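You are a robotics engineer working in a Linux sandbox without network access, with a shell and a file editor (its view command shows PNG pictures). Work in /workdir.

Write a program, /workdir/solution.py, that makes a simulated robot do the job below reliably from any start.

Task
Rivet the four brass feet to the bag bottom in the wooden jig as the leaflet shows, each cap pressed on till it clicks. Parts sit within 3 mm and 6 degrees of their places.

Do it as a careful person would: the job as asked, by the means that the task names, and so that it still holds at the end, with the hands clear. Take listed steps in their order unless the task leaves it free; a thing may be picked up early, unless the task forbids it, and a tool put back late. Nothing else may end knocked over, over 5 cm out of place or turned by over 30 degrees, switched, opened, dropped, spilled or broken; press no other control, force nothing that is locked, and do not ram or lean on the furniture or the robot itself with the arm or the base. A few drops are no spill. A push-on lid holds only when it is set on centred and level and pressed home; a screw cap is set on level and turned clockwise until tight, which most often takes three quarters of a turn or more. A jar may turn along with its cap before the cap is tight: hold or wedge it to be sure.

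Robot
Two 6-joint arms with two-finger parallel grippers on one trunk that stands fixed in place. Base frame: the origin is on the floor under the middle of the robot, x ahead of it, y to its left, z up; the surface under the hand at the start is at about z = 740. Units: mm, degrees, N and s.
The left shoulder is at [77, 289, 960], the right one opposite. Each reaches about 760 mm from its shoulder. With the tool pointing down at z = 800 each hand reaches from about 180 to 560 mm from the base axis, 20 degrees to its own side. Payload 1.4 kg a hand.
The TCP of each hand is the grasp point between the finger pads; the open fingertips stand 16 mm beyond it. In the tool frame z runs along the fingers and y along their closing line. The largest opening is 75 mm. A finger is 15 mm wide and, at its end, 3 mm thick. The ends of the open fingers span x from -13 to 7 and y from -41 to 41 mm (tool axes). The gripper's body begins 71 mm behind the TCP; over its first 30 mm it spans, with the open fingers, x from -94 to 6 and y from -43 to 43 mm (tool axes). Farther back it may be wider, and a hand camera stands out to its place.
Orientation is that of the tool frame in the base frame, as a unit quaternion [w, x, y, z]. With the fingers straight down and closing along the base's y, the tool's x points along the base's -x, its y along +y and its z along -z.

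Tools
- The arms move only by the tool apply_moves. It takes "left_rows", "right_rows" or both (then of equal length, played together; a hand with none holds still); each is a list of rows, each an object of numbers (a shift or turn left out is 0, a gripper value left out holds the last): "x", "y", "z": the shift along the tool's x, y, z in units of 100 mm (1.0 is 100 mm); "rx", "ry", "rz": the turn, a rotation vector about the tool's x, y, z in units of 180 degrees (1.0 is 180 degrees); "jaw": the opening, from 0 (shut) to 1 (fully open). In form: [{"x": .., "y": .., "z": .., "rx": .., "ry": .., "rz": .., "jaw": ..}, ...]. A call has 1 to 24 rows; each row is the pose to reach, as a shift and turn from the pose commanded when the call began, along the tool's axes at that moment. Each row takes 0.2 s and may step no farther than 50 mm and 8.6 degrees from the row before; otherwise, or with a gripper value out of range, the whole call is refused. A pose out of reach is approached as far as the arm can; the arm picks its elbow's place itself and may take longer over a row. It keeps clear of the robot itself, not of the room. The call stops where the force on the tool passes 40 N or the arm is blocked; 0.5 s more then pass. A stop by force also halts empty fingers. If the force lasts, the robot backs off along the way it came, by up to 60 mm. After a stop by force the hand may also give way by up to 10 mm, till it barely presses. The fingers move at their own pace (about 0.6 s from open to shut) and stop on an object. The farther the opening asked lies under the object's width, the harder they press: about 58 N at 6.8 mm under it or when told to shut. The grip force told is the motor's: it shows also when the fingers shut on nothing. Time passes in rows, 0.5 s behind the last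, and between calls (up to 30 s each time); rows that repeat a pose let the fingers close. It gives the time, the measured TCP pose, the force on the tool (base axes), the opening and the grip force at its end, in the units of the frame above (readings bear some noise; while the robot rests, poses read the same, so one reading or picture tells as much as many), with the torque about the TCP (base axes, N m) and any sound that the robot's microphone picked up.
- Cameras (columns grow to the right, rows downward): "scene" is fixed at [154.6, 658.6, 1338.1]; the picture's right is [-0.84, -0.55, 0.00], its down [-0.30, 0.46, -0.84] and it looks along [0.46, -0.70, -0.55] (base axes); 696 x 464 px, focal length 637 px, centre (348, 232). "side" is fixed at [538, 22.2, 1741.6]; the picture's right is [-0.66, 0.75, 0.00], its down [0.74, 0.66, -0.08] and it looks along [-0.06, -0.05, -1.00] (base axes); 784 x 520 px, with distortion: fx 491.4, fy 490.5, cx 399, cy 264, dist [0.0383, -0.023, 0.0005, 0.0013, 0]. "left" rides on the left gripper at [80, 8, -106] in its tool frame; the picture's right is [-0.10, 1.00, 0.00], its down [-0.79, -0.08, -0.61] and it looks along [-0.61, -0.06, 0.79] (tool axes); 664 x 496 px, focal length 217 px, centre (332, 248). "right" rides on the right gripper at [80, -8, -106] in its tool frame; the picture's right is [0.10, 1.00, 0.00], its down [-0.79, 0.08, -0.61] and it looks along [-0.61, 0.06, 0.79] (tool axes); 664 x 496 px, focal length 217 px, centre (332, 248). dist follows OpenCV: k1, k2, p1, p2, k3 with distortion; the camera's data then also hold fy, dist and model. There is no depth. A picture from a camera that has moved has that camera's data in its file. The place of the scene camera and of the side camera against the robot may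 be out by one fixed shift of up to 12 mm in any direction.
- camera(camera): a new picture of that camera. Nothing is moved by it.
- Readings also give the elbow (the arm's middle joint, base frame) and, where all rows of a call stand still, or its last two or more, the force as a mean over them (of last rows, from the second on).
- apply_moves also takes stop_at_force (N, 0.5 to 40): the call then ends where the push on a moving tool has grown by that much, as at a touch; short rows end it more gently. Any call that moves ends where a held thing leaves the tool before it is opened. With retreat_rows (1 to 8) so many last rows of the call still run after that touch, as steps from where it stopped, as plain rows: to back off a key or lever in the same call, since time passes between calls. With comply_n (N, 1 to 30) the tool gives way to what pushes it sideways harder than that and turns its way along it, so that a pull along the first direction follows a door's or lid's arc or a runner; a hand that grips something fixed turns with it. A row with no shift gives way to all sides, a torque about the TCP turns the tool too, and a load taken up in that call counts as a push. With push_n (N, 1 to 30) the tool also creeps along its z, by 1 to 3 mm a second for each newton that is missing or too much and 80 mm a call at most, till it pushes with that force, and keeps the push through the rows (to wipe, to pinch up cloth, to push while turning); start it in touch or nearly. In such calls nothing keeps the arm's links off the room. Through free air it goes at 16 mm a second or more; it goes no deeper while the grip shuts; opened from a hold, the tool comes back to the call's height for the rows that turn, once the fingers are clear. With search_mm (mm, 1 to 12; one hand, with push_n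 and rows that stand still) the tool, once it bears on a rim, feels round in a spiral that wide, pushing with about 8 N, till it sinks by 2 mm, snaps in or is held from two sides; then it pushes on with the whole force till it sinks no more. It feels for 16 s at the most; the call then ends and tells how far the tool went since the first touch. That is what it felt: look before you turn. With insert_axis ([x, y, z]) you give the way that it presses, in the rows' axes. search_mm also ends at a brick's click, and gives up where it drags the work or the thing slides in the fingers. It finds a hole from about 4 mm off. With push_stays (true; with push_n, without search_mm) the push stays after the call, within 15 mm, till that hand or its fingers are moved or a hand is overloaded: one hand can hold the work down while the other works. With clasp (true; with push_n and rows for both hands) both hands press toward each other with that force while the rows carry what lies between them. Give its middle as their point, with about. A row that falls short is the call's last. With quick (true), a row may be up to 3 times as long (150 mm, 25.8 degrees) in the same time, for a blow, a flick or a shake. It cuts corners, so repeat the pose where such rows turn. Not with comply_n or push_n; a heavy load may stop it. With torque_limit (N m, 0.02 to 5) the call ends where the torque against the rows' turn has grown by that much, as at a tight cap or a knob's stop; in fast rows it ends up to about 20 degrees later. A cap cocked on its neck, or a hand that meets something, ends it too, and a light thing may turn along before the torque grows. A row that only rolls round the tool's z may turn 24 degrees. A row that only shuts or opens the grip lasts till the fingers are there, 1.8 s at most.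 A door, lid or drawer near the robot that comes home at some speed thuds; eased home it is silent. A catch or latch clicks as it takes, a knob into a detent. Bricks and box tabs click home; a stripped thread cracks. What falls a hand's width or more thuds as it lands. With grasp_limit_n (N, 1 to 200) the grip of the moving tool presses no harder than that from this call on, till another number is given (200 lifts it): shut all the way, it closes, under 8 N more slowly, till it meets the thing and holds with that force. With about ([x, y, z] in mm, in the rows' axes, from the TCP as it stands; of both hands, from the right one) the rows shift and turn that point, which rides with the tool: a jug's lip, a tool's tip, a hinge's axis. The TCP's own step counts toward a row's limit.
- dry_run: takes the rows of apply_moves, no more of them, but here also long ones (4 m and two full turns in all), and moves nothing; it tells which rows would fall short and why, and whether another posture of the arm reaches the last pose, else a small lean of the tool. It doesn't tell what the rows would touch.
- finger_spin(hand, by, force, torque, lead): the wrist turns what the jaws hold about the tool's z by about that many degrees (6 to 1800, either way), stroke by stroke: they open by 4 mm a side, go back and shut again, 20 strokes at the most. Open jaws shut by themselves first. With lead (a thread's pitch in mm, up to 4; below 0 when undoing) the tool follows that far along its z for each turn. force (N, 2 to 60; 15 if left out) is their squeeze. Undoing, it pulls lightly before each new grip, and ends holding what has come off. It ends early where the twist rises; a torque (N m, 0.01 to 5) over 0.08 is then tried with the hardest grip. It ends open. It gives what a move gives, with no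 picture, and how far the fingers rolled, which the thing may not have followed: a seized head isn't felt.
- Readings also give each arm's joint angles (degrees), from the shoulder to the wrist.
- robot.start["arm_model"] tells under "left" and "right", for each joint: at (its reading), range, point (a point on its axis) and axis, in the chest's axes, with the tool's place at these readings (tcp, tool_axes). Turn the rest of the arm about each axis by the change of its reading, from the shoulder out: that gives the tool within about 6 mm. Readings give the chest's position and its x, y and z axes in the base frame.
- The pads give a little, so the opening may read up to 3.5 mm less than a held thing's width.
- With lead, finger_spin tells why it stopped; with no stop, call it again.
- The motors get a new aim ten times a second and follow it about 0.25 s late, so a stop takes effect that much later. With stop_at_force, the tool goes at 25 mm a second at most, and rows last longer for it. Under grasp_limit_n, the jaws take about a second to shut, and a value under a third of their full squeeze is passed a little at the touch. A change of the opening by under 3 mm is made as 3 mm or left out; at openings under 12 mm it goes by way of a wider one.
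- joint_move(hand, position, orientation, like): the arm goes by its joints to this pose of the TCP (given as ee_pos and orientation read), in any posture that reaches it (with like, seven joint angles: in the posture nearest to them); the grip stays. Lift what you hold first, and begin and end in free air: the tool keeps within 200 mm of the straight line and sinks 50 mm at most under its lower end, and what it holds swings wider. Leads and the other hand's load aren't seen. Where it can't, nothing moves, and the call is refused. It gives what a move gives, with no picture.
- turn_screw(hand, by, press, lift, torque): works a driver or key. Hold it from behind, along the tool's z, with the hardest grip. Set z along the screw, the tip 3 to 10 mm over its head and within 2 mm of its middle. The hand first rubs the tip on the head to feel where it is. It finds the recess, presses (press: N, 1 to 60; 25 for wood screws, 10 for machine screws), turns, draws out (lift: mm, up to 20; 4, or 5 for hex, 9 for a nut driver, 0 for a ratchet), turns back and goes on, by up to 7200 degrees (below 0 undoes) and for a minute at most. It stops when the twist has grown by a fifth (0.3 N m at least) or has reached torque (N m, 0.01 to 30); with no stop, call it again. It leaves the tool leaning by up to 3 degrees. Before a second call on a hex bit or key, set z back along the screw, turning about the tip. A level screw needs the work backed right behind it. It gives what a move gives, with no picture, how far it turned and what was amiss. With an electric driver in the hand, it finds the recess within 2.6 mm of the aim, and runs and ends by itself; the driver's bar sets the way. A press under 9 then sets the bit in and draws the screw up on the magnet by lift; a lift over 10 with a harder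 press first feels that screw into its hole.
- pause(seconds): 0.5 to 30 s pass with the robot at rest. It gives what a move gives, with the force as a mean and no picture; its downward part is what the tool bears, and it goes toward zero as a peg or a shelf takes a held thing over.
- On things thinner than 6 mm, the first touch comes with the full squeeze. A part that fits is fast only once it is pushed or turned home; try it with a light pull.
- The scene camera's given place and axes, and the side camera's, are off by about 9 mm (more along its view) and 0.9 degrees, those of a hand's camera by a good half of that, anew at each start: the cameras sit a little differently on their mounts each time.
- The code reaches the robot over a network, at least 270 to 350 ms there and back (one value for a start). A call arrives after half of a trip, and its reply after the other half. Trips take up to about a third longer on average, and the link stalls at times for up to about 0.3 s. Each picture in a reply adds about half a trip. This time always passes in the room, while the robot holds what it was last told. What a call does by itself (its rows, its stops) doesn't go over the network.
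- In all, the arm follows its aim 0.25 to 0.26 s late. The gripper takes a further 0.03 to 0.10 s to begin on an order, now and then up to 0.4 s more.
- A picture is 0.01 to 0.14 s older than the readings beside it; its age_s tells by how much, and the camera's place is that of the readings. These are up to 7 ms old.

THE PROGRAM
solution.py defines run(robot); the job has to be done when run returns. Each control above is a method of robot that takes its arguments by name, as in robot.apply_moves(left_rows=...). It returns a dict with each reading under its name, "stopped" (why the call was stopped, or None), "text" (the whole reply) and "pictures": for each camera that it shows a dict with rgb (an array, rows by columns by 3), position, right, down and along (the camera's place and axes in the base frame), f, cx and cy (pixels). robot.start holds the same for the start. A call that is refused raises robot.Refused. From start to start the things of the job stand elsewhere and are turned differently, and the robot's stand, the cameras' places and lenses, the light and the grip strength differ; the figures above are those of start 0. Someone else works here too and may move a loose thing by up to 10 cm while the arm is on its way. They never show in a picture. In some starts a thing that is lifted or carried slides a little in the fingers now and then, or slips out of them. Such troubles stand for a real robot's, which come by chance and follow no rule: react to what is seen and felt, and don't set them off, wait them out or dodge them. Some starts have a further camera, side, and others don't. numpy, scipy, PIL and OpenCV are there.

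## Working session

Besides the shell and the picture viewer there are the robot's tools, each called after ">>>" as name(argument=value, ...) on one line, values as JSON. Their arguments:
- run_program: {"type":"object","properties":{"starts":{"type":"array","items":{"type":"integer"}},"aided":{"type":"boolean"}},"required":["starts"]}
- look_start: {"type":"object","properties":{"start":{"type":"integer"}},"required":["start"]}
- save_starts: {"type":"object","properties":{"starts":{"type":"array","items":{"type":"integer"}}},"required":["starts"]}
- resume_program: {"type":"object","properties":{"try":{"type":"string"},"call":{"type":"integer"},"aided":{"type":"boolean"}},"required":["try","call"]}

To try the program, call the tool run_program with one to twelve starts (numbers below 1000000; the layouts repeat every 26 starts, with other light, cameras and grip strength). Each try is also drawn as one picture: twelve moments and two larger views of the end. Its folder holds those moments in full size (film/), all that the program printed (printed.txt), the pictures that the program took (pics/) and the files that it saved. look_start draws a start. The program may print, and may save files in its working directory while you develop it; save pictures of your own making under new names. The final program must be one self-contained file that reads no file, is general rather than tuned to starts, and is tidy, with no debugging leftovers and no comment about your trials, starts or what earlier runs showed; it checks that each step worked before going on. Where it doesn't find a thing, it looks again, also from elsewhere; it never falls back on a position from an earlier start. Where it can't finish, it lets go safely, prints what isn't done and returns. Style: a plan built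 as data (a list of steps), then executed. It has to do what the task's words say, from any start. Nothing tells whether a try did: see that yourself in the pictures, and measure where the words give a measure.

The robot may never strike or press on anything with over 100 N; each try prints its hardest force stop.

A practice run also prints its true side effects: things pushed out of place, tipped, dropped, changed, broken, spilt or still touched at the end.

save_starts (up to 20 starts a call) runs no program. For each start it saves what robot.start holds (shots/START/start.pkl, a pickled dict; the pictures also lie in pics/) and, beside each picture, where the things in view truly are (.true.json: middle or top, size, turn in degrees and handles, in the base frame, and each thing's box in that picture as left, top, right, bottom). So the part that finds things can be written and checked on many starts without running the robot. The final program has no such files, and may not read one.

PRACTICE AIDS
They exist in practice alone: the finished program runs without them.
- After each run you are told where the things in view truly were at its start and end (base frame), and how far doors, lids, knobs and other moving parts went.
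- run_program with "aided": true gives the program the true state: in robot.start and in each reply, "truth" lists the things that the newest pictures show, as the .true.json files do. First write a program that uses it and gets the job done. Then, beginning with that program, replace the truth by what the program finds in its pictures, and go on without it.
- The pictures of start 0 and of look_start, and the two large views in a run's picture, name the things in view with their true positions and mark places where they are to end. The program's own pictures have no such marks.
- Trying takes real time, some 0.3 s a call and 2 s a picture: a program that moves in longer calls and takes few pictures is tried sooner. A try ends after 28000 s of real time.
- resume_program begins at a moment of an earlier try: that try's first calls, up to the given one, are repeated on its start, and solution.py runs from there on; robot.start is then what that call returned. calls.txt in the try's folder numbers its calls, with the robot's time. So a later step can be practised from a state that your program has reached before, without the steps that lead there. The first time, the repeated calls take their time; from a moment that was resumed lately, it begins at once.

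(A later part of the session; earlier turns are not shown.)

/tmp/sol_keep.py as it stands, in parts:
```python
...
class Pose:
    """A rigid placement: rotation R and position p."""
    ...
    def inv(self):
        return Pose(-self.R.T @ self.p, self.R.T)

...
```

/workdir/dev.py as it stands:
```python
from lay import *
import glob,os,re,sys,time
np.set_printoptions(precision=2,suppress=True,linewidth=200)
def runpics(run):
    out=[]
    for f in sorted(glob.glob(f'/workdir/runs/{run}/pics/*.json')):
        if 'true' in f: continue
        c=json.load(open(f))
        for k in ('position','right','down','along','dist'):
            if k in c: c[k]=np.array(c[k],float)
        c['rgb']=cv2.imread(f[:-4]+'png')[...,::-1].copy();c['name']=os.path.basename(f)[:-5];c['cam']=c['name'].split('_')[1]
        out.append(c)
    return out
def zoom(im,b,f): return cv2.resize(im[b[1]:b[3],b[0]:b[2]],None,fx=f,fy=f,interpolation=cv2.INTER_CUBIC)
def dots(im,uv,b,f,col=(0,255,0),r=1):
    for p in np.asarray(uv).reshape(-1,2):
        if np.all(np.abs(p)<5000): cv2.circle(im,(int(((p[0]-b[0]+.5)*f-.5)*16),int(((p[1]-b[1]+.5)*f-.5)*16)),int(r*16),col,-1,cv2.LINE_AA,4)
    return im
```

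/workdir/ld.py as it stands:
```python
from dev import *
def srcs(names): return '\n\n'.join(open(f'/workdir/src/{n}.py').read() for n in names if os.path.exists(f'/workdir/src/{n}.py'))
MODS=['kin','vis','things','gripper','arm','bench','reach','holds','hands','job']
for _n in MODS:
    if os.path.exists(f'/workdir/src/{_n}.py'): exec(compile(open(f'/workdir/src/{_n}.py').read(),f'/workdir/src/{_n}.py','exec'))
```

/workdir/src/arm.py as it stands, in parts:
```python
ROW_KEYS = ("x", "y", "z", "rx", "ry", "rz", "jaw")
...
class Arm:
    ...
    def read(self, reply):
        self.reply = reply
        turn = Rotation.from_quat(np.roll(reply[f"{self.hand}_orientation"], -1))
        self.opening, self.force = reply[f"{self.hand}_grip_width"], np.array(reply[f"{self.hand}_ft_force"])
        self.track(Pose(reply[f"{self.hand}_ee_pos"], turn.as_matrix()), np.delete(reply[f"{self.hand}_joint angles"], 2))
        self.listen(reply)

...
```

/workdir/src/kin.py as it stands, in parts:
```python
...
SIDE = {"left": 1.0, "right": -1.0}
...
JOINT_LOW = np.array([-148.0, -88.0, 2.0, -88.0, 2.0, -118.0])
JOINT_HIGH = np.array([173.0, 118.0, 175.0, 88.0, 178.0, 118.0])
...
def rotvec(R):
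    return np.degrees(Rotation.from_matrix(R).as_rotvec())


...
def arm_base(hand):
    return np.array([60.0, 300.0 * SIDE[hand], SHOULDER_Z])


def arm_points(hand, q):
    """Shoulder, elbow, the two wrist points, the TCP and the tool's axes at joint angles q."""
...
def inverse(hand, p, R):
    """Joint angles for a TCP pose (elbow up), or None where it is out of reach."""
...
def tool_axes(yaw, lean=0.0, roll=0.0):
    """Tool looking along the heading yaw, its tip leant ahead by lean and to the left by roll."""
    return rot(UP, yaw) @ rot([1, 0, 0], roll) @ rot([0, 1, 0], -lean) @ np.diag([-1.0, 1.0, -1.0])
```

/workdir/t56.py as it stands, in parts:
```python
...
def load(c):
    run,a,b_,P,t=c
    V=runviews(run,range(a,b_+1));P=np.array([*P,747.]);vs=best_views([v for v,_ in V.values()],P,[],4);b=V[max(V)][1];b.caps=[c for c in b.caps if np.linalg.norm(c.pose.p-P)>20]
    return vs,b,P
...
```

```bash
cd /workdir; cat src/hands.py src/job.py
```

```text
FEELERS = np.vstack([np.zeros((2, 3)), ring(1.6, 5)[0][[0, 2, 4, 1, 3]]])


def spread_in(R, shifts, turns):
    """The covariance of a pose from its spreads along and about the axes R."""
    root = np.kron(np.eye(2), R) * np.concatenate([shifts, turns])
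    return root @ root.T


def refit(bench, views, thing, reach):
    """Sets a lying thing's pose by close views; tells whether they show it within reach of its place."""
    if not views:
        return False
    if isinstance(thing, Part):
        rough, _ = best_pose(views, thing, [thing.pose], grid(reach, 0.7))
        pose, share, count = fit_thing(views, thing, rough, bench.things, lying(2.0, 4.0), (3, 2, 2))
    elif thing.tilt > 15.0:
        pose, share, count = fit_thing(views, thing, thing.pose, bench.things, np.full(6, 1.0), (3, 2, 2))
    else:
        pose, share, count = find_flat(views, thing, thing.pose, bench.things, reach, 4.0)
    if share >= 0.55 and count >= 10:
        thing.pose = pose
    return thing.pose is pose


def is_gone(bench, views, part):
    """Whether the views show a part's place without the part."""
    _, share, count = fit_thing(views, part, part.pose, bench.things, (1.0, 1.0, 1.0, 4.0, 4.0, 1e-3), (2, 2))
    return count > 60 and share < 0.45


def look_at(bench, arm, target, distance, swing=0.0, lean=15.0):
    """A list of one view of the target, or of none where the arm has no viewpoint for it."""
    pose = viewpoint(arm, np.array(target, float), distance, bench.things, swing, lean)
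    if pose is None:
        return []
    travel(arm, pose, bench.things)
    return [bench.look(arm)]


def see_load(bench, arm):
    """Looks whether the held thing has slid or swung in the fingers, and measures how it sits there now."""
    thing, view = arm.load, bench.look(arm)
    axes, pads = arm.tool.R, arm.tool(PAD_MIDDLE)
    swung = [Pose(pads).moved(turn=axes[:, 1] * angle) @ Pose(-pads) @ thing.pose for angle in (0, -4, 4, -8, 8, -13, 13, -20, 20)]
    if isinstance(thing, Part) and thing.tilt > 60.0:
        return
    if isinstance(thing, Part):
        options = [(evidence(view, thing, [bench.jig], pose.moved(-UP * drop)) - 0.1 * k, pose.moved(-UP * drop))
                   for k, pose in enumerate(swung) for drop in range(-3, 11)]
        score, slid = max(options, key=lambda option: option[0])
        if score > max(score for score, _ in options[1:6]) + 4.0:
            pose, share, _ = fit_thing([view], thing, slid, [], spread_in(axes, (0.5, 0.3, 1.0), (0.3, 2.0, 0.3)), (2, 2))
            thing.pose = pose if share > 0.55 else thing.pose
    else:
        spread = spread_in(axes, (2.0, 0.6, 1.0), (2.0, 2.0, 1.0))
        pose, share, _ = fit_thing([view], thing, thing.pose, bench.things, spread, (4, 3, 2, 2))
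        if share < 0.65:
            rough, _ = best_pose([view], thing, swung, grid(12.0, 1.0, axes.T[::2]))
            slid, better, _ = fit_thing([view], thing, rough, bench.things, spread, (3, 2, 2))
            pose = slid if better > share + 0.15 else pose
        thing.pose = pose
    arm.grip = arm.tool.inv() @ thing.pose


def take(bench, thing, hold):
    """Looks, and closes on the thing; raises Lost where it is gone."""
    arm, jaws, thing.pose = hold.arm, thing.jaws(hold.grip), hold.pose
    others = [other for other in bench.things if other is not thing]

    def tool(height):
        closed = thing.pose @ hold.grip.inv()
        return closed.moved(upward(closed) * height)

    arm.jaw = jaws.approach if room(tool(0.0), jaws.approach, others) > 0.0 else jaws.width + NARROW
    travel(arm, tool(30.0 + thing.height), bench.things)
    seen = refit(bench, [bench.look(arm)], thing, 12.0)
    if not seen:
        if not refit(bench, look_at(bench, arm, thing.pose.p, 200.0), thing, 12.0):
            raise Lost(thing)
        travel(arm, tool(30.0 + thing.height), bench.things)
    arm.glide(tool(14.0), 8.0)
    if seen and not refit(bench, [bench.look(arm, False)], thing, 3.0):
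        arm.glide(tool(30.0 + thing.height))
        if not refit(bench, [bench.look(arm)], thing, 3.0):
            raise Lost(thing)
        arm.glide(tool(14.0), 8.0)
    arm.settle(tool(0.0), 1.3)
    if arm.miss(tool(0.0)) > 4.5:
        raise Trouble(f"the fingers do not get to the {thing.name}")
    if isinstance(thing, Plate) and room(tool(-1.5), arm.jaw, others) < 0.0:
        arm.glide(tool(-4.0), 3.0, True)
    arm.grasp(thing.squeeze)
    grip = arm.tool.inv() @ thing.pose
    grip.p[1] = hold.grip.p[1]
    arm.load, arm.grip = thing, thing.squeezed(grip)
    arm.check_load()
    spread = spread_in(arm.tool.R, (1.5, 0.4, 0.8), (0.3, 0.3, 1.0)) if isinstance(thing, Part) else lying(2.0, 2.0)
    view = bench.look(arm)
    pose, share, _ = fit_thing([view], thing, thing.pose, bench.things, spread, (3, 2, 2))
    if share > 0.5:
        thing.pose, arm.grip = pose, arm.tool.inv() @ pose


def lift(bench, arm):
    arm.glide(arm.tool.moved(UP * 22.0), 8.0)
    see_load(bench, arm)


def let_go(arm):
    """Opens the fingers and lifts them clear."""
    opening, arm.load = arm.load.jaws(arm.grip).release, None
    arm.set_jaw(opening)
    rise(arm, 30.0, upward(arm.tool))


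def put(bench, arm, seat, entry=0.0):
    """Sets the held thing down at a seat that it enters over the last entry millimetres, and keeps hold of it."""
    thing, release = arm.load, arm.load.jaws(arm.grip).release
    others = [other for other in bench.things if other is not thing]
    drop = 4 if isinstance(thing, Part) else 9 if entry else 16

    def plan():
        turned = best_turn(arm, thing, seat, arm.grip, release, others, drop, 1.0)[1]
        if turned is None:
            raise Trouble(f"the {thing.name} can't be brought to its place as it is held")
        return turned

    def tool(height, aside=0.0):
        return seat.moved(UP * height + aside) @ arm.grip.inv()

    def lowest():
        return next((height for height in range(drop) if room(tool(height), release, others) > -1.0), drop)

    def is_feasible():
        return arm.joints(tool(entry + 7.0)) is not None and room(tool(max(entry + 7.0, drop)), release, others) > -3.0

    def hover(aside):
        nonlocal seat
        for _ in range(3):
            if not is_feasible():
                seat = plan()
                travel(arm, tool(entry + 20.0), bench.things)
            arm.glide(tool(max(entry + 7.0, lowest() + 4.0), aside), 5.0)
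            see_load(bench, arm)
            if is_feasible():
                return arm.settle(tool(max(entry + 3.0, lowest()), aside), 0.9 if entry else 3.0)
        raise Trouble(f"the {thing.name} keeps sliding in the fingers")

    seat, clicks = plan(), arm.clicks
    travel(arm, tool(entry + 20.0), bench.things)
    see_load(bench, arm)
    for misses, aside in enumerate(FEELERS):
        hover(aside)
        end = lowest()
        arm.glide(tool(end - 2.5, aside), 3.0, True)
        see_load(bench, arm)
        if not entry or arm.clicks > clicks or (thing.pose.p - seat.p)[2] < max((0.4 + 0.05 * misses) * entry, end + 2.0):
            return seat
    raise Trouble(f"the {thing.name} does not go into its place")


def press_home(bench, hold):
    """Stands the shut fingertips on a cap and presses till it clicks."""
    arm = hold.arm
    arm.jaw, clicks = 0.0, arm.clicks

    def tool(height):
        return hold.pose.moved(UP * height) @ hold.grip.inv()

    travel(arm, tool(25.0), bench.things)
    bench.look(arm)
    arm.settle(tool(8.0), 1.3)
    arm.glide(tool(-3.0), 3.0, True)
    if arm.clicks == clicks:
        arm.press(TIP_CORNERS[0], (14.0, 19.0, 25.0))
    rise(arm, 30.0)


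def slide(bench, slides, way, hold):
    """Takes the rest by a rail and slides it along a way, with the plates that lie on it."""
    arm, rest = hold.arm, bench.rest
    take(bench, rest, hold)
    places = [rest.pose.inv() @ plate.pose for plate in slides.load]
    try:
        line = [arm.calibration.joints(pose.moved(UP * 0.5) @ arm.grip.inv()) for pose in way[1:]]
        arm.follow([q for q in line if q is not None], 8.0, True)
        arm.settle(way[-1].moved(UP * 0.5) @ arm.grip.inv(), 2.5, 2, True)
        let_go(arm)
    finally:
        rest.pose = flat_pose(*rest.pose.p[:2], REST_Z, rest.pose.yaw)
        for plate, place in zip(slides.load, places):
            plate.pose = rest.pose @ place
    views = look_at(bench, arm, rest.pose.p, 220.0, 0.0, 25.0)
    for thing in [rest] + slides.load:
        refit(bench, views, thing, 12.0)


def sits_at(thing, seat):
    """Whether a thing's pose is that of its seat, however it is turned there."""
    points = HOLES if isinstance(thing, Plate) else np.outer((0.3, 0.7), UP * thing.height)
    misfit = np.abs(thing.pose(points)[:, None] - seat(points) - 0.8 * UP).max(axis=2).min(axis=1)
    return misfit.max() < 3.0


def inspect(bench, arm, thing):
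    """Measures from two sides how a thing that was just set down lies; raises Lost where it isn't seen."""
    views = [view for swing in (30.0, -30.0) for view in look_at(bench, arm, thing.pose.p, 180.0, swing)]
    rough, _ = best_pose(views, thing, [thing.pose.moved(UP * rise) for rise in np.arange(0.0, thing.entry + 1.0, 1.5)], grid(5.0, 1.0))
    spread = (2.0, 2.0, 2.0, 3.0, 3.0, 1e-3 if isinstance(thing, Part) else 2.0)
    thing.pose, share, _ = max((fit_thing(views, thing, pose, bench.things, spread, (3, 2, 2)) for pose in (thing.pose, rough)), key=lambda fit: fit[1])
    if share < 0.55:
        raise Lost(thing)
class Job:
    """The steps of the job.  Each raises Trouble unless it has seen that it worked, and may be begun again."""

    def __init__(self, robot):
        self.arms = [Arm(robot, hand) for hand in SIDE]
        self.bench = Bench()
        self.missed_at, self.clicks_before = None, 0

    def turn_to(self, arm):
        """Gets the other arm out of this one's way."""
        for other in self.arms:
            if other is not arm:
                park(other, self.bench.things)

    def tour(self, arm, stops):
        """Views from this arm; each stop is a target, a distance, a swing and a lean."""
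        self.turn_to(arm)
        return [view for stop in stops for view in look_at(self.bench, arm, *stop)]

    def look_round(self, point):
        """Views of a point and what lies round it."""
        arm = min(self.arms, key=lambda arm: np.linalg.norm(point - arm_base(arm.hand)) + 0.1 * np.linalg.norm(point - arm.tool.p))
        return self.tour(arm, [((*point[:2], REST_Z), *stop) for stop in ((290, 0, 10), (210, 45, 15), (210, -45, 15), (220, 0, 35))])

    def look_all_over(self):
        return [view for arm in self.arms for view in self.tour(
            arm, [((x, y * SIDE[arm.hand], TABLE_Z), 260, 0, lean) for x, lean in ((330, 0), (490, 10), (660, 30)) for y in (50, 210, 370)])]

    def find_jig(self):
        bench = self.bench
        for arm in self.arms:
            for y, distance, swing in ((30, 340, 0), (-40, 300, 30), (60, 380, -30)):
                near = np.array([480.0, y * SIDE[arm.hand], REST_Z])
                for view in self.tour(arm, [(near, distance, swing, 15)]):
                    bench.find_jig(view, near)
                    if bench.jig:
                        return bench.anchor(arm, view)
        raise Trouble("the jig is not to be seen")

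    def survey(self):
        """Calibrates each arm on the jig and finds everything else."""
        bench, views, jig = self.bench, [], self.bench.jig.pose.p
        for arm in self.arms:
            side = SIDE[arm.hand]
            own = self.tour(arm, [(jig, 330, 0, 15), (jig, 270, 45, 5), (jig, 270, -45, 25), ((620, 260 * side, TABLE_Z), 300, 0, 25),
                                  ((340, 260 * side, TABLE_Z), 300, 0, 0), ((330, 0, TABLE_Z), 260, 0, 0),
                                  (jig + (130, 0, 0), 230, 0, 30), (jig, 190, 20, 20)])
            bench.calibrate(arm, own)
            views += own
        for _ in range(2):
            bench.find_plates(views)
            if bench.rest:
                bench.find_scenery(views)
                bench.find_parts(views)
            if len(bench.feet + bench.caps) == 2 * len(HOLES):
                return
            views += self.look_all_over()
        if not bench.rest:
            raise Trouble("the red panel and the stiffener are not to be seen")

    def seek(self, kind):
        """Looks for the parts of a kind that are missing: first where one was last seen, then all over."""
        parts, views = self.bench.parts(kind), []
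        for more_views, least in ((lambda: [] if self.missed_at is None else self.look_round(self.missed_at), 0.3), (self.look_all_over, 0.15)):
            views += more_views() if len(parts) < len(HOLES) else []
            while views and len(parts) < len(HOLES) and (part := self.bench.find_stray(views, kind, self.missed_at, least)):
                parts.append(part)

    def standing(self, kind):
        """The parts of a kind that stand; finds those that are missing and stands up those that lie."""
        parts = self.bench.parts(kind)
        for _ in range(9):
            self.seek(kind)
            fallen = next((part for part in parts if not part.upright), None)
            if not fallen:
                break
            self.stage(fallen, self.seat_of(kind))
            self.forget(fallen)
        return [part for part in parts if part.upright]

    def forget(self, part):
        self.bench.parts(type(part)).remove(part)
        self.missed_at = part.pose.p

    def seat_of(self, kind, hole=None):
        return self.bench.jig.pose @ Pose(UP * kind.seat_height + (0.0 if hole is None else HOLES[hole]))

    def carry(self, thing, hold, seat, entry=0.0):
        """Takes a thing to a seat, or back again where it doesn't go in."""
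        bench, arm = self.bench, hold.arm
        if not arm:
            raise Trouble(f"neither hand can take the {thing.name}")
        self.turn_to(arm)
        take(bench, thing, hold)
        origin = thing.pose
        lift(bench, arm)
        try:
            seat = put(bench, arm, seat, entry)
        except Trouble as trouble:
            if not isinstance(trouble, Lost):
                put(bench, arm, origin)
                let_go(arm)
            raise
        let_go(arm)
        thing.pose = seat

    def stage(self, part, seat):
        """Sets a part down, as upright as the grip allows, at a free place from which it goes easily to its seat."""
        bench = self.bench
        hold = best_hold(self.arms, part, None, bench.things)
        if not hold.arm:
            raise Lost(part, "can't be taken as it seems to lie")
        tilted = rot([0, 1, 0], 0.0 if part.upright else tilt_left(part, hold.grip))
        stance = Pose(-UP * (part.hull @ tilted[2]).min(), tilted)
        others = [thing for thing in bench.things if thing is not part]
        spots = [flat_pose(x, y, TABLE_Z) for x in range(300, 581, 20) for y in range(-320, 321, 20)]
        spots = [spot for spot in spots if min(thing.distance(spot.p + 6.0 * UP) for thing in others) > 40.0 and bench.in_work_area(spot.p)]
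        spots.sort(key=lambda spot: np.linalg.norm(spot.p - seat.p + (70.0, 0.0, 0.0)) + 0.3 * np.linalg.norm(spot.p - part.pose.p))
        for spot in spots:
            if best_turn(hold.arm, part, spot @ stance, hold.grip, part.jaws(hold.grip).release, others, 2.0)[0] < 3.0:
                if best_hold(self.arms, type(part)(spot), seat if part.upright else None, others, 3.5).arm:
                    return self.carry(part, hold, spot @ stance)
        raise Trouble(f"there is no free place for the {part.name}")

    def fetch(self, parts, seat):
        """Takes the handiest of these parts to a seat; gives the part and the arm."""
        def handiest(goal, most):
            return min(((part, best_hold(self.arms, part, goal, self.bench.things, most)) for part in parts), key=lambda option: option[1].cost)

        part, hold = handiest(seat, 4.5)
        if not hold.arm:
            part = handiest(None, math.inf)[0]
            self.stage(part, seat)
            hold = best_hold(self.arms, part, seat, self.bench.things)
        self.carry(part, hold, seat, part.entry)
        return part, hold.arm

    def confirm(self, arm, thing, seat):
        inspect(self.bench, arm, thing)
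        if not sits_at(thing, seat):
            raise Lost(thing)

    def seat_part(self, kind, hole):
        """Sees to it that a part sits at a hole, and gives the part."""
        seat, parts = self.seat_of(kind, hole), self.standing(kind)
        part = next((part for part in parts if sits_at(part, seat)), None)
        if not part:
            loose = [part for part in parts if not any(sits_at(part, self.seat_of(kind, other)) for other in range(len(HOLES)))]
            if not loose:
                raise Trouble(f"a {kind.name} is missing")
            part, arm = self.fetch([part for part in loose if np.linalg.norm(part.pose.p - seat.p) < 24.0] or loose, seat)
            self.confirm(arm, part, seat)
        part.pose = seat
        return part

    def rivet(self, hole):
        """Pushes a cap onto a post and, unless it has clicked by then, presses it till it does."""
        cap = self.seat_part(Cap, hole)
        if self.clicks() == self.clicks_before:
            hold = best_press(self.arms, cap, self.bench.things)
            if not hold.arm:
                raise Trouble("neither hand can press the cap")
            self.turn_to(hold.arm)
            press_home(self.bench, hold)
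            if self.clicks() == self.clicks_before:
                self.confirm(hold.arm, cap, cap.pose)
                raise Trouble("the cap did not click")
        self.clicks_before = self.clicks()

    def clicks(self):
        return sum(arm.clicks for arm in self.arms)

    def lay_flat(self, plate):
        """Pinches a plate that lies aslant by its raised edge and lets it down on the rest; tells whether a hand can."""
        bench, far_edge = self.bench, Pose((0.0, plate.width / 2, 0.0))
        for tilt in (25.0, 35.0, 45.0):
            shelf = bench.rest.shelf @ far_edge @ Pose(R=rot([1, 0, 0], -tilt)) @ far_edge.inv()
            hold = best_hold(self.arms, plate, shelf, bench.things, 12.0, ways=face_grips)
            if hold.arm:
                self.carry(plate, hold, shelf)
                self.look_for(plate)
                return True
        return False

    def bring_nearer(self, plate, seat):
        """Slides the rest, or perches the plate on the posts, so that a hand can take it by its middle."""
        bench = self.bench
        perch = bench.jig.pose @ PERCH
        relay = best_hold(self.arms, plate, perch, bench.things, fall=10.0)
        if bench.rest.carries(plate):
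            slides = Slides(bench.rest, bench.things)
            found = slides.best_for(self.arms, plate, seat, min(relay.cost - 1.0, 14.0))
            if found:
                self.turn_to(found[1].arm)
                return slide(bench, slides, *found)
        if plate.tilt > 10.0 and relay.cost > 8.0 and self.lay_flat(plate):
            return
        caps = [cap for cap in bench.caps if cap.pose.p[0] > bench.jig.pose.p[0] and bench.rest.distance(cap.pose.p) < 220.0]
        if caps and not relay.arm:
            return self.stage(min(caps, key=lambda cap: bench.rest.distance(cap.pose.p)), self.seat_of(Cap))
        self.carry(plate, relay, perch)

    def reseat_feet(self):
        """Stands the feet that were knocked out in their pockets again, with the panel out of the way."""
        bench = self.bench
        if bench.jig.distance(bench.panel.pose(bench.panel.hull)).min() < 25.0:
            self.carry(bench.panel, best_hold(self.arms, bench.panel, bench.rest.shelf, bench.things, fall=12.0), bench.rest.shelf)
        for hole in range(len(HOLES)):
            self.seat_part(Foot, hole)

    def lay_plate(self, name):
        plate = getattr(self.bench, name)
        seat = self.seat_of(plate)
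        if len(self.bench.feet) < len(HOLES):
            self.reseat_feet()
        for _ in range(0 if sits_at(plate, seat) else 5):
            hold = best_hold(self.arms, plate, seat, self.bench.things, 6.0)
            if hold.arm:
                self.carry(plate, hold, seat, plate.entry)
                self.confirm(hold.arm, plate, seat)
                break
            self.bring_nearer(plate, seat)
        if not sits_at(plate, seat):
            raise Trouble(f"the {plate.name} is out of reach")
        plate.pose = min((seat.moved(turn=UP * turn) for turn in plate.turns), key=lambda pose: np.abs(pose.offset_to(plate.pose)).sum())
        self.clicks_before = self.clicks()

    def return_rest(self):
        bench, rest = self.bench, self.bench.rest

        def astray():
            return np.linalg.norm(rest.home.offset_to(rest.pose)[[0, 1, 5]] * (1.0, 1.0, 1.7)) > 25.0

        if astray():
            slides = Slides(rest, bench.things)
            way = slides.way(slides.cell(rest.home, np.isfinite(slides.lengths)))
            hold = slides.best_drag(self.arms, way)
            if hold.arm and len(way) > 1:
                self.turn_to(hold.arm)
                slide(bench, slides, way, hold)
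        if astray():
            raise Trouble("the rest is not back in its place")

    def check_work(self):
        """Looks at the finished bottom from both hands."""
        bench = self.bench
        for arm in self.arms:
            self.turn_to(arm)
            inspect(bench, arm, bench.stiffener)
            if sits_at(bench.stiffener, self.seat_of(Stiffener)):
                return
        raise Trouble("the bottom does not lie flat in the jig")

    def withdraw(self):
        for arm in self.arms:
            park(arm, self.bench.things)

    def recover(self, trouble):
        """Frees the hands, and looks for what was lost."""
        bench = self.bench
        lost = [trouble.thing] if isinstance(trouble, Lost) else []
        for arm in self.arms:
            if arm.load and arm.load not in lost:
                lost.append(arm.load)
                arm.lower_to_touch()
            if arm.load:
                let_go(arm)
            if arm.tool.p[2] < TABLE_Z + 130.0:
                rise(arm, 20.0)
        for arm in self.arms:
            arm.regain_aim()
        for thing in lost:
            if isinstance(thing, Part):
                self.forget(thing)
                bench.blanks.append(thing.pose.p)
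            else:
                self.look_for(thing)

    def look_for(self, thing):
        """Finds a plate or the rest again, and looks what else has been shifted with it."""
        bench, views = self.bench, self.look_round(thing.pose.p)
        if not bench.find_again(views, thing):
            views = self.look_all_over()
            bench.find_again(best_views(views, thing.pose.p, [], 4), thing)
        for other in (bench.rest, bench.panel, bench.stiffener):
            if other is not thing and (other is bench.rest or bench.rest.carries(other)):
                refit(bench, views, other, 21.0)
        if thing is bench.panel:
            for foot in [foot for foot in bench.feet if is_gone(bench, views, foot)]:
                self.forget(foot)


Step = namedtuple("Step", "goal action arguments vital", defaults=((), True))
PLAN = [
    Step("find the jig", Job.find_jig),
    Step("find the parts", Job.survey),
    *(Step(f"stand foot {hole + 1} in its pocket", Job.seat_part, (Foot, hole)) for hole in range(len(HOLES))),
    Step("lay the red panel on the feet", Job.lay_plate, ("panel",)),
    Step("lay the stiffener on the panel", Job.lay_plate, ("stiffener",)),
    Step("put the panel rest back", Job.return_rest, vital=False),
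    *(Step(f"press cap {hole + 1} on till it clicks", Job.rivet, (hole,), vital=False) for hole in range(len(HOLES))),
    Step("see that the bottom lies flat in the jig", Job.check_work, vital=False),
    Step("take the hands clear", Job.withdraw),
]
TRIES = 6


def attempt(job, step, troubles):
    """Tries a step, recovering after each trouble; tells whether it got done."""
    for _ in range(TRIES):
        try:
            step.action(job, *step.arguments)
            return True
        except troubles as trouble:
            print(f"{step.goal}: {trouble}")
            try:
                job.recover(trouble)
            except troubles as further:
                print(f"recovering: {further}")
    return False


def run(robot):
    job, troubles, undone = Job(robot), (Trouble, robot.Refused), []
    for step in PLAN:
        blocked = step is not PLAN[-1] and any(earlier.vital for earlier in undone)
        if blocked or not attempt(job, step, troubles):
            undone.append(step)
    print("Not done: " + "; ".join(step.goal for step in undone) if undone else "All four feet are riveted.")
```

```bash
cd /workdir; cat src/devlog.py; grep -n "out of reach" -r runs/*/log.txt | awk -F: '{print $1}' | sort | uniq -c; grep -n "out of reach" runs/035_start15/log.txt | head -5 | cut -c1-700
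```

```text
import pickle, traceback, time as _time
np.set_printoptions(precision=2, suppress=True, linewidth=220)
_LOG = open('log.txt', 'w')
_S = dict(n=0, depth=0, view=None, bench=None, pic=0, job=None)
def LOG(*a):
    print(' ' * _S['depth'] + ' '.join(str(x) for x in a), file=_LOG, flush=True)
def TRUTH():
    t = _S.get('truth')
    t = t.get('things', t) if isinstance(t, dict) else t or []
    LOG('TRUTH', [(x['name'][-9:], x['centre'], x.get('yaw'), x.get('tilt')) for x in t if any(w in x['name'] for w in ('foot', 'cap', 'bottom', 'rest'))])
def _overlay():
    v, b = _S['view'], _S['bench']
    if v is None: return
    _S['view'] = None
    im = cv2.resize(np.clip(v.image[:380], 0, 255).astype(np.uint8), None, fx=2, fy=2, interpolation=cv2.INTER_CUBIC)
    for t in b.things:
        if hasattr(t, 'edges'):
            for p in v.project(visible_edges(v, t, b.things).placed(t.pose).points):
                cv2.circle(im, (int((p[0] * 2 + .5) * 16), int((p[1] * 2 + .5) * 16)), 11, (0, 255, 0), -1, cv2.LINE_AA, 4)
    cv2.imwrite('o_%03d.jpg' % _S['n'], im[..., ::-1], [1, 88])
    _VIEWS.append(dict(truth=_S.get('truth'), n=_S['n'], pic=_S['pic'], p=v.pose.p, R=v.pose.R, hidden=np.packbits(v.hidden), things=[(type(t).__name__, t.pose.p.copy(), t.pose.R.copy()) for t in b.things]))
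_VIEWS = []; _WR = []
class _Proxy:
    def __init__(s, r): s.r = r; s.start = r.start; s.Refused = r.Refused
    def __getattr__(s, name):
        def call(**k):
            _overlay(); _S['n'] += 1
            rep = getattr(s.r, name)(**k)
            if name == 'camera':
                _S['pic'] += 1
                _S['truth'] = rep.get('truth')
                if 'heard' in rep['text']: LOG('CAMERA #%d' % _S['n'], [x for x in rep['text'].split('\n') if 'heard' in x])
            else:
                _WR.append((_S['n'], name, {a: b for a, b in k.items() if not a.endswith('rows')}, {a: b for a, b in rep.items() if a.startswith(('left_', 'right_'))}, [(a.hand, a.aim.p, a.aim.R) for a in _S['job'].arms], k.get('left_rows', [0])[-1], k.get('right_rows', [0])[-1]))
                h = 'left' if 'left_rows' in k else k.get('hand', 'right')
                o = {a: b for a, b in k.items() if not a.endswith('rows') and a not in ('hand', 'like', 'orientation')}
                extra = [x for x in rep['text'].split('\n') if not x.startswith(('left_', 'right_', 't:', 'chest', 'truth', 'left joints', 'right joints'))]
                _S['last'] = '#%d t%.0f F%s w%.1f g%.0f' % (_S['n'], rep['t'], np.array(rep[h + '_ft_force']).round(), rep[h + '_grip_width'], rep[h + '_grip_force'])
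                if o or rep['stopped'] or extra: LOG('CALL', _S['last'], {a: (np.round(b, 2).tolist()) for a, b in o.items()}, extra, rep[h + '_ee_pos'])
            return rep
        return call
def _wrap(owner, name, before=None, after=None):
    ns = owner if isinstance(owner, dict) else None
    f = ns[name] if ns else getattr(owner, name)
    def g(*a, **k):
        if before: LOG(before(*a, **k))
        _S['depth'] += 1 if before else 0
        try: r = f(*a, **k)
        except Trouble as e:
            LOG('!!', name, repr(e)); raise
        finally: _S['depth'] -= 1 if before else 0
        if after:
            t = after(r, *a, **k)
            if t: LOG(t)
        return r
    if ns: ns[name] = g
    else: setattr(owner, name, g)
def _tl(T): return 'lean%.0f roll%.0f yaw%.0f' % (math.degrees(math.asin(-T.R[2, 0])), math.degrees(math.asin(T.R[2, 1])), (T.yaw + 360) % 360 - 180)
def _look(r, b, arm, *a, **k):
    _S['view'], _S['bench'] = r, b
    return 'look #%d %s' % (_S['n'], 'anchored' if getattr(r, 'anchored', 0) else '')
_G = globals()
_wrap(Bench, 'look', None, _look)
_wrap(Bench, 'fit_camera', None, lambda r, b, v, *a: '  cam %s share %.2f n%d' % (r[0], r[2], r[3]))
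_wrap(Arm, 'glide', None, lambda r, arm, goal, *a, **k: 'glide %s to %s err %s' % (_S['last'], goal.p.round(1), goal.offset_to(arm.tool)))
_wrap(Arm, 'play', None, lambda r, arm, *a, **k: 'push %s %s' % (_S['last'], arm.tool.p) if arm.force[2] > 7 else None)
_wrap(_G, 'press_home', lambda b, h: 'PRESS %s cost %.1f %s' % (h.arm.hand, h.cost, _tl(h.pose @ h.grip.inv())))
_wrap(Bench, 'find_stray', None, lambda r, *a: 'stray %s' % (r and (r.pose.p.round(1), r.pose.R[:, 2], round(r.tilt)),))
_wrap(_G, 'fit_thing', None, lambda r, views, thing, base, *a, **k: '  fit %s %s d%s share %.2f n%d' % (thing.name, r[0].p.round(1), thing.pose.offset_to(r[0]), r[1], r[2]) if len(views) <= 2 and _S['depth'] > 1 else None)
_wrap(_G, 'take', lambda b, thing, h: 'TAKE %s %s at %s cost %.1f %s grip %s q %s' % (h.arm.hand, thing.name, thing.pose.p.round(), h.cost, _tl(h.pose @ h.grip.inv()), h.grip.p.round(1), h.arm.joints(h.pose @ h.grip.inv()).round()))
_wrap(_G, 'put', lambda b, arm, seat, *a: 'PUT %s at %s' % (arm.load.name, seat.p.round(1)))
_wrap(_G, 'slide', lambda b, s, way, h: 'SLIDE to %s' % b.rest.home.offset_to(way[-1]).round())
_wrap(_G, 'see_load', None, lambda r, b, arm, *a: '  load at %s tilt %.1f grip %s' % (arm.load.pose.p.round(1), arm.load.tilt, arm.grip.p))
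_wrap(Job, 'confirm', lambda j, arm, t, seat: 'confirm', lambda r, j, arm, t, seat: 'CONFIRMED %s %s tilt %.1f' % (t.name, t.pose.p - seat.p, t.tilt))
_wrap(Job, 'recover', lambda j, t: 'RECOVER #%d %r' % (_S['n'], t), lambda *a: TRUTH())
_wrap(Job, 'standing', None, lambda r, j, k: 'standing %s' % [(p.pose.p.round().tolist(), round(p.tilt)) for p in r])
import sys as _sys, types as _types, base64 as _b64
_M = _sys.modules['solmod'] = _types.ModuleType('solmod')
for _k, _v in list(_G.items()):
    if isinstance(_v, type) and _v.__module__ == Pose.__module__ and _k != 'Pose' : _v.__module__ = 'solmod'; setattr(_M, _k, _v)
Pose.__module__ = 'solmod'; _M.Pose = Pose
def _save(j, s):
    keep = [(a.robot, a.reply) for a in j.arms]
    for a in j.arms: a.robot, a.reply = None, {k: v for k, v in a.reply.items() if k not in ('pictures', 'truth')}
    pickle.dump((j, PLAN.index(s)), open('state_%d.pkl' % _S['n'], 'wb'))
    for a, k in zip(j.arms, keep): a.robot, a.reply = k
def _begin(j, s, *a):
    _S['job'] = j; _S['step'] = s; _save(j, s)
    return '== %s #%d' % (s.goal, _S['n'])
_wrap(_G, 'attempt', _begin)
_wrap(Job, 'recover', None, lambda r, j, t: _save(j, _S['step']))
_run = run

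def run(robot):
    pickle.dump(robot.start, open('start.pkl', 'wb'))
    t0 = _time.process_time()
    proxy = _Proxy(robot)
    if 'RESUME' in _G:
        job, first = pickle.loads(_b64.b64decode(RESUME))
        for a in job.arms: a.robot = proxy
        _G['Job'] = lambda robot: job
        PLAN[:] = PLAN[first:] if not STEPS else PLAN[first:first + STEPS] + PLAN[-1:]
        _S['n'] = FIRST_CALL
    try: _run(proxy)
    except Exception:
        LOG(traceback.format_exc()); print(traceback.format_exc()[-300:])
    TRUTH(); _overlay(); pickle.dump(_VIEWS, open('views.pkl', 'wb')); pickle.dump(_WR, open('wrench.pkl', 'wb'))
    print('calls', _S['n'], 'cpu %.0f' % (_time.process_time() - t0))
      5 runs/035_start15/log.txt
107:  CALL #59 t147 F[ 0. -0.  1.] w25.8 g0 {} ["left hand out of reach, approached as far as the arm can: row 2 (row 2: the arm would meet the robot's body; short by 4.0 mm and 0.0 degrees)"] [263.6, 219.1, 780.6]
125:  CALL #70 t163 F[ 0. -0.  0.] w25.8 g0 {} ["left hand out of reach, approached as far as the arm can: row 2 (row 2: the arm would meet the robot's body; short by 5.0 mm and 0.0 degrees)"] [256.8, 221.0, 777.6]
143:  CALL #81 t179 F[ 0. -0.  1.] w25.8 g0 {} ["left hand out of reach, approached as far as the arm can: row 2 (row 2: the arm would meet the robot's body; short by 7.0 mm and 0.0 degrees)"] [257.6, 222.5, 777.3]
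161:  CALL #92 t195 F[ 0. -0.  1.] w25.8 g0 {} ["left hand out of reach, approached as far as the arm can: row 1 (row 1: the arm would meet the robot's body; short by 4.0 mm and 0.0 degrees)"] [255.5, 219.5, 777.8]
179:  CALL #103 t211 F[ 0. -0.  0.] w25.8 g0 {} ["left hand out of reach, approached as far as the arm can: row 1 (row 1: the arm would meet the robot's body; short by 5.0 mm and 0.0 degrees)"] [256.1, 221.9, 777.8]
```

```bash
cd /workdir; cat src/probe5.py; cat mk.sh res.sh; grep -l "out of reach" runs/*/calls.txt | head -30; head -3 runs/035_start15/calls.txt | cut -c1-400
```

```text
def _rivet(job, hole):
    cap = job.seat_part(Cap, hole)
    LOG('PROBE clicks', job.clicks(), job.clicks_before)
    hold = best_hold(job.arms, cap, None, job.bench.things)
    arm = hold.arm
    job.turn_to(arm)
    take(job.bench, cap, hold)
    arm.glide(arm.tool.moved(UP * 7.0), 2.0, True)
    job.bench.look(arm); TRUTH()
    arm.glide(arm.tool.moved(-UP * 8.0), 2.0, True)
    let_go(arm)
    job.bench.look(arm); TRUTH()
PLAN[:] = [s._replace(action=_rivet) if s.action is Job.rivet else s for s in PLAN]
#!/bin/bash
# usage: mk.sh extra modules...
cd /workdir; (for m in kin vis things gripper arm bench reach holds hands ${JOB-job} "$@"; do cat src/$m.py; echo; echo; done) | sed -e :a -e '/^\n*$/{$d;N;ba' -e '}' > solution.py; python -m py_compile solution.py && wc -l solution.py
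#!/bin/bash
# usage: res.sh run call [steps] [extra modules] -> solution.py that resumes from that state
cd /workdir; python - "$@" <<'Q'
import sys,base64
open('src/resume.py','w').write('RESUME = %r\nFIRST_CALL = %s\nSTEPS = %s\n'%(base64.b64encode(open(f'runs/{sys.argv[1]}/state_{sys.argv[2]}.pkl','rb').read()).decode(),sys.argv[2],(sys.argv[3:]or[0])[0]))
Q
./mk.sh devlog resume "${@:4}"
1 4.5 s apply_moves
2 7.4 s apply_moves
3 7.8 s camera
```

```bash
cd /workdir; cat > src/probe9.py <<'E'
import pickle
def run(robot):
    rng = np.random.default_rng(1); out = []
    s = robot.start
    for k in range(900):
        hand = 'left' if k % 3 else 'right'
        here = Pose(s[hand + '_ee_pos'], Rotation.from_quat(np.roll(s[hand + '_orientation'], -1)).as_matrix())
        while True:
            p = np.array([rng.uniform(120, 380), SIDE[hand] * rng.uniform(-60, 420), rng.choice([750, 750, 790, 850, 910])])
            if hand == 'left' and p[1] < 0 or hand == 'right' and p[1] > -40: continue
            az = math.degrees(math.atan2(*(p - arm_base(hand))[1::-1]))
            R = tool_axes(az + rng.uniform(-80, 80), rng.uniform(-15, 45), rng.uniform(-10, 10))
            q = inverse(hand, p, R)
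            if q is not None and np.all(q > JOINT_LOW + 3) and np.all(q < JOINT_HIGH - 3) and q[2] > 115: break
        step = here.inv() @ Pose(p, R)
        row = dict(zip(ROW_KEYS, map(float, [*step.p / 100, *rotvec(step.R) / 180, 0.3])))
        try: text = robot.dry_run(**{hand + '_rows': [row]})['text']
        except robot.Refused as e: text = 'REFUSED ' + str(e)
        out.append((hand, q, p, R, text))
    pickle.dump(out, open('dry.pkl', 'wb'))
    print(out[0][-1][:500])
E
./mk.sh probe9
```

```text
2190 solution.py
```

>>> run_program(starts=[15], aided=true)

```text
start 15: the program ran to its end; ended at 338 s after 900 calls; force stops 0; side effects: none; picture: runs/036_start15/film.png
truly, at the start (base frame, mm): red bottom panel middle [578.0, 79.0, 755.0], turned -93.0 degrees; bottom stiffener middle [665.0, 75.0, 756.0], turned -93.0 degrees; brass bag foot middle [595.0, 310.0, 754.0], turned 19.0 degrees; brass bag foot middle [302.0, 149.0, 754.0], turned 153.0 degrees; brass bag foot middle [559.0, 224.0, 754.0], turned 154.0 degrees; brass bag foot middle [592.0, 263.0, 754.0], turned -170.0 degrees; rivet cap middle [358.0, 4.0, 746.0], turned -29.0 degrees; rivet cap middle [319.0, 77.0, 746.0], turned 24.0 degrees; rivet cap middle [445.0, -246.0, 746.0], turned 90.0 degrees; rivet cap middle [377.0, 81.0, 746.0], turned 38.0 degrees; black cord lock plunger middle [460.0, 437.0, 763.0], turned -90.0 degrees; teal cord lock plunger middle [520.0, 437.0, 763.0], turned -90.0 degrees; cord lock spring middle [460.0, 493.0, 755.0], turned -90.0 degrees; spring block middle [520.0, 465.0, 746.0], turned -90.0 degrees; red cord lock plunger middle [580.0, 437.0, 763.0], turned -90.0 degrees; cord lock spring middle [520.0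, 493.0, 755.0], turned -90.0 degrees
truly, at the end (base frame, mm): red bottom panel middle [578.0, 79.0, 755.0], turned -93.0 degrees; bottom stiffener middle [665.0, 75.0, 756.0], turned -93.0 degrees; brass bag foot middle [595.0, 310.0, 754.0], turned 19.0 degrees; brass bag foot middle [302.0, 149.0, 754.0], turned 153.0 degrees; brass bag foot middle [559.0, 224.0, 754.0], turned 154.0 degrees; brass bag foot middle [592.0, 263.0, 754.0], turned -170.0 degrees; rivet cap middle [358.0, 4.0, 746.0], turned -29.0 degrees; rivet cap middle [319.0, 77.0, 746.0], turned 24.0 degrees; rivet cap middle [445.0, -246.0, 746.0], turned 90.0 degrees; rivet cap middle [377.0, 81.0, 746.0], turned 38.0 degrees; black cord lock plunger middle [460.0, 437.0, 763.0], turned -90.0 degrees; teal cord lock plunger middle [520.0, 437.0, 763.0], turned -90.0 degrees; cord lock spring middle [460.0, 493.0, 755.0], turned -90.0 degrees; spring block middle [520.0, 465.0, 746.0], turned -90.0 degrees; red cord lock plunger middle [580.0, 437.0, 763.0], turned -90.0 degrees; cord lock spring middle [520.0, 493.0, 755.0], turned -90.0 degrees
every row is in reach
```

```bash
cd /workdir; cat > t70.py <<'E'
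exec(open('ld.py').read())
import pickle,re,collections
D=pickle.load(open('runs/036_start15/dry.pkl','rb'))
c=collections.Counter(re.sub(r'[-\d.]+','#',d[-1])[:150] for d in D)
for k,v in c.most_common(12): print(v,k)
import matplotlib; matplotlib.use('Agg'); import matplotlib.pyplot as plt
f,ax=plt.subplots(2,3,figsize=(15,10)); ax=ax.ravel()
for hand,q,p,R,t in D:
    col='g' if 'every row' in t else 'r' if 'body' in t else 'b'
    pts=arm_points(hand,q); b=arm_base(hand)
    r=lambda x:np.linalg.norm((x-b)[:2])
    ax[0].plot(q[1],q[2],col+'.'); ax[1].plot(r(pts[3]),pts[3][2],col+'.'); ax[2].plot(r(p),p[2]+np.random.rand()*20,col+'.'); ax[3].plot(p[0],p[1]*SIDE[hand],col+'.'); ax[4].plot(q[2],q[3],col+'.'); ax[5].plot(q[0],q[1],col+'.')
plt.savefig('v/m.png',dpi=70)
E
OMP_NUM_THREADS=1 python t70.py
```

```text
528 every row is in reach
229 left hand would fall short: row # (row #: the arm would meet the robot's body; short by # mm and # degrees; no clear posture reaches the last pose fro
122 right hand would fall short: row # (row #: the arm would meet the robot's body; short by # mm and # degrees; no clear posture reaches the last pose fr
14 left hand would fall short: row # (row #: the arm would meet the other arm; short by # mm and # degrees; no clear posture reaches the last pose from h
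4 right hand would fall short: row # (row #: the arm would meet the robot's body; short by # mm and # degrees; another posture of the arm reaches the la
2 left hand would fall short: row # (row #: the arm would meet the robot's body; short by # mm and # degrees; another posture of the arm reaches the las
1 left hand would fall short: row # (row #: the arm would meet the other arm; short by # mm and # degrees; another posture of the arm reaches the last pTraceback (most recent call last):
  File "/workdir/t70.py", line 6, in <module>
    import matplotlib; matplotlib.use('Agg'); import matplotlib.pyplot as plt
    ^^^^^^^^^^^^^^^^^
ModuleNotFoundError: No module named 'matplotlib'
```

```bash
cd /workdir; cat > t70.py <<'E'
exec(open('ld.py').read())
import pickle,re,collections
D=pickle.load(open('runs/036_start15/dry.pkl','rb'))
rows=[];cols=[]
for hand,q,p,R,t in D:
    col=(0,160,0) if 'every row' in t else (0,0,255) if 'body' in t else (255,0,0)
    pts=arm_points(hand,q); b=arm_base(hand)
    r=lambda x:np.linalg.norm((x-b)[:2])
    rows.append([(q[1],q[2]),(r(pts[3]),pts[3][2]),(r(p),p[2]+np.random.rand()*20),(p[0],p[1]*SIDE[hand]),(q[2],q[3]),(q[0],q[1])]); cols.append(col)
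rows=np.array(rows); names=['q1,q2','knuckle r,z','tcp r,z','tcp x,y','q2,q3','q0,q1']
ims=[]
for k in range(6):
    im=np.full((400,450,3),255,np.uint8); a=rows[:,k]; lo,hi=a.min(0),a.max(0)
    for (x,y),c in zip((a-lo)/(hi-lo),cols): cv2.circle(im,(int(20+x*410),int(380-y*340)),2,c,-1)
    cv2.putText(im,'%s x%.0f..%.0f y%.0f..%.0f'%(names[k],lo[0],hi[0],lo[1],hi[1]),(5,20),0,0.5,(0,0,0)); ims.append(im)
cv2.imwrite('v/m.png',np.vstack([np.hstack(ims[:3]),np.hstack(ims[3:])]))
E
OMP_NUM_THREADS=1 python t70.py
```

```text
(no output)
```

View /workdir/v/m.png

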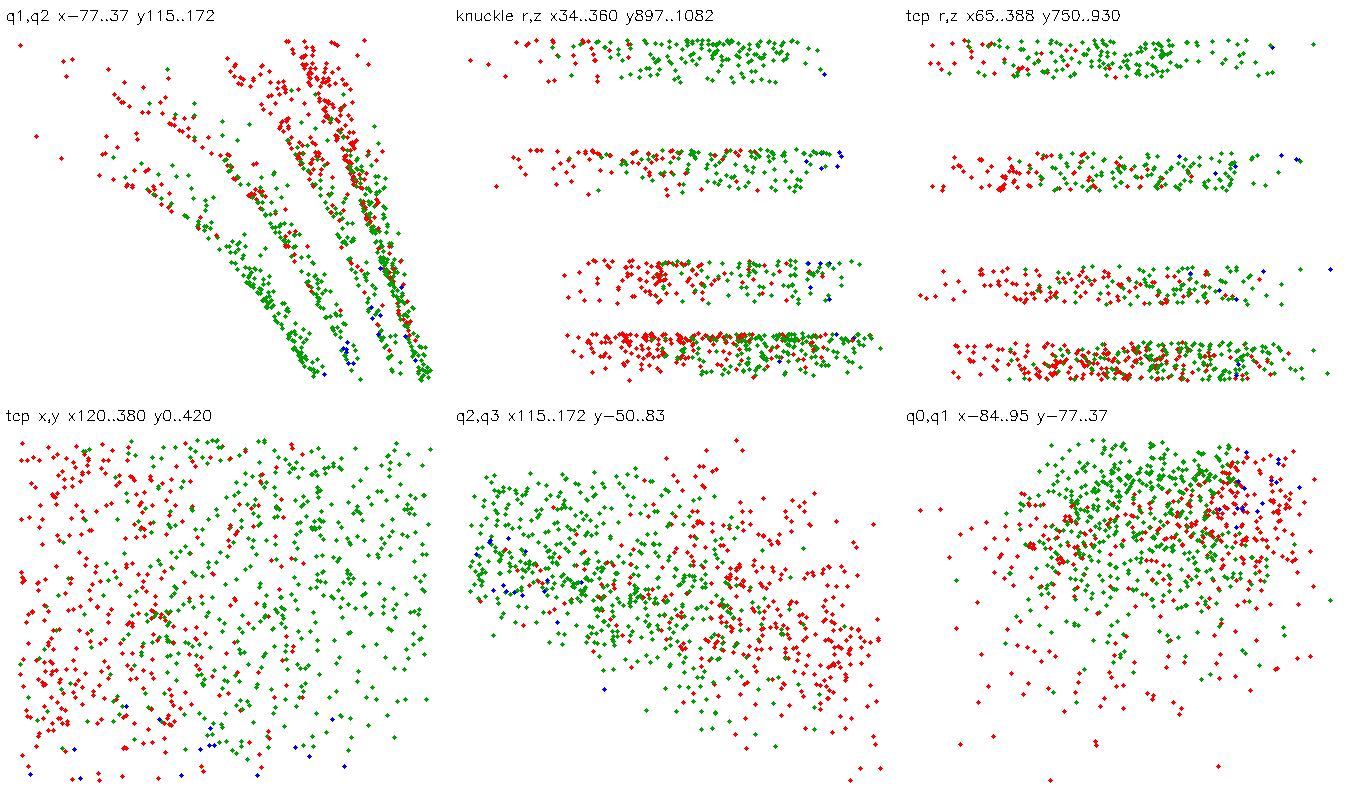

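```bash
cd /workdir; cat > t71.py <<'E'
exec(open('ld.py').read())
import pickle,re,collections
D=pickle.load(open('runs/036_start15/dry.pkl','rb'))
print([d[-1] for d in D if 'body' in d[-1]][0])
D=[d for d in D if 'every row' in d[-1] or ('body' in d[-1] and 'no clear' in d[-1])]
y=np.array(['body' in d[-1] for d in D])
def best(f):
    o=np.argsort(f); c=np.cumsum(y[o]); n=np.arange(1,len(y)+1); err=(n-c)+(y.sum()-c); k=err.argmin(); return err[k],f[o][k]
res=[]
for tx in range(-120,121,20):
  for tz in range(-260,21,20):
    P=np.array([(p+R@np.array([tx,0,tz]))*(1,SIDE[h],1) for h,q,p,R,t in D])
    res.append((*best(P[:,0]),'x',tx,tz))
    res.append((*best(np.hypot(P[:,0]-60,P[:,1]-300)),'r',tx,tz))
print(len(y),y.sum()); print(sorted(res)[:8])
for k in (1,2,3):
    P=np.array([arm_points(h,q)[k] for h,q,p,R,t in D]); print(k,best(P[:,0]))
ims=[]
for z in (750,790,850,910):
  for tx,tz in ((0,0),(-44,-166)):
    im=np.full((450,400,3),255,np.uint8)
    for (h,q,p,R,t),bad in zip(D,y):
        if p[2]==z:
            P=(p+R@np.array([tx,0,tz]))*(1,SIDE[h],1); cv2.circle(im,(int(P[0]),int(450-P[1])),2,(0,0,255) if bad else (0,160,0),-1)
    cv2.putText(im,'%s %s'%(z,tz),(5,20),0,0.5,(0,0,0)); ims.append(im)
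cv2.imwrite('v/m.png',np.vstack([np.hstack(ims[0::2]),np.hstack(ims[1::2])]))
E
OMP_NUM_THREADS=1 python t71.py
```

```text
right hand would fall short: row 1 (row 1: the arm would meet the robot's body; short by 29.0 mm and 10.0 degrees; no clear posture reaches the last pose from here)
879 351
[(np.int64(138), np.float64(222.31799831509647), 'x', -20, -160), (np.int64(141), np.float64(222.512741482142), 'x', -20, -140), (np.int64(142), np.float64(223.42829375224153), 'x', -40, -180), (np.int64(143), np.float64(222.60343182334273), 'x', -40, -160), (np.int64(143), np.float64(232.91148281897335), 'x', -60, -160), (np.int64(144), np.float64(217.0771031574182), 'x', -20, -100), (np.int64(144), np.float64(222.12055489966667), 'x', -40, -200), (np.int64(144), np.float64(235.42149778565886), 'x', -40, -140)]
1 (np.int64(326), np.float64(-36.62062477032032))
2 (np.int64(159), np.float64(208.45473545380582))
3 (np.int64(143), np.float64(237.7325432174204))
```

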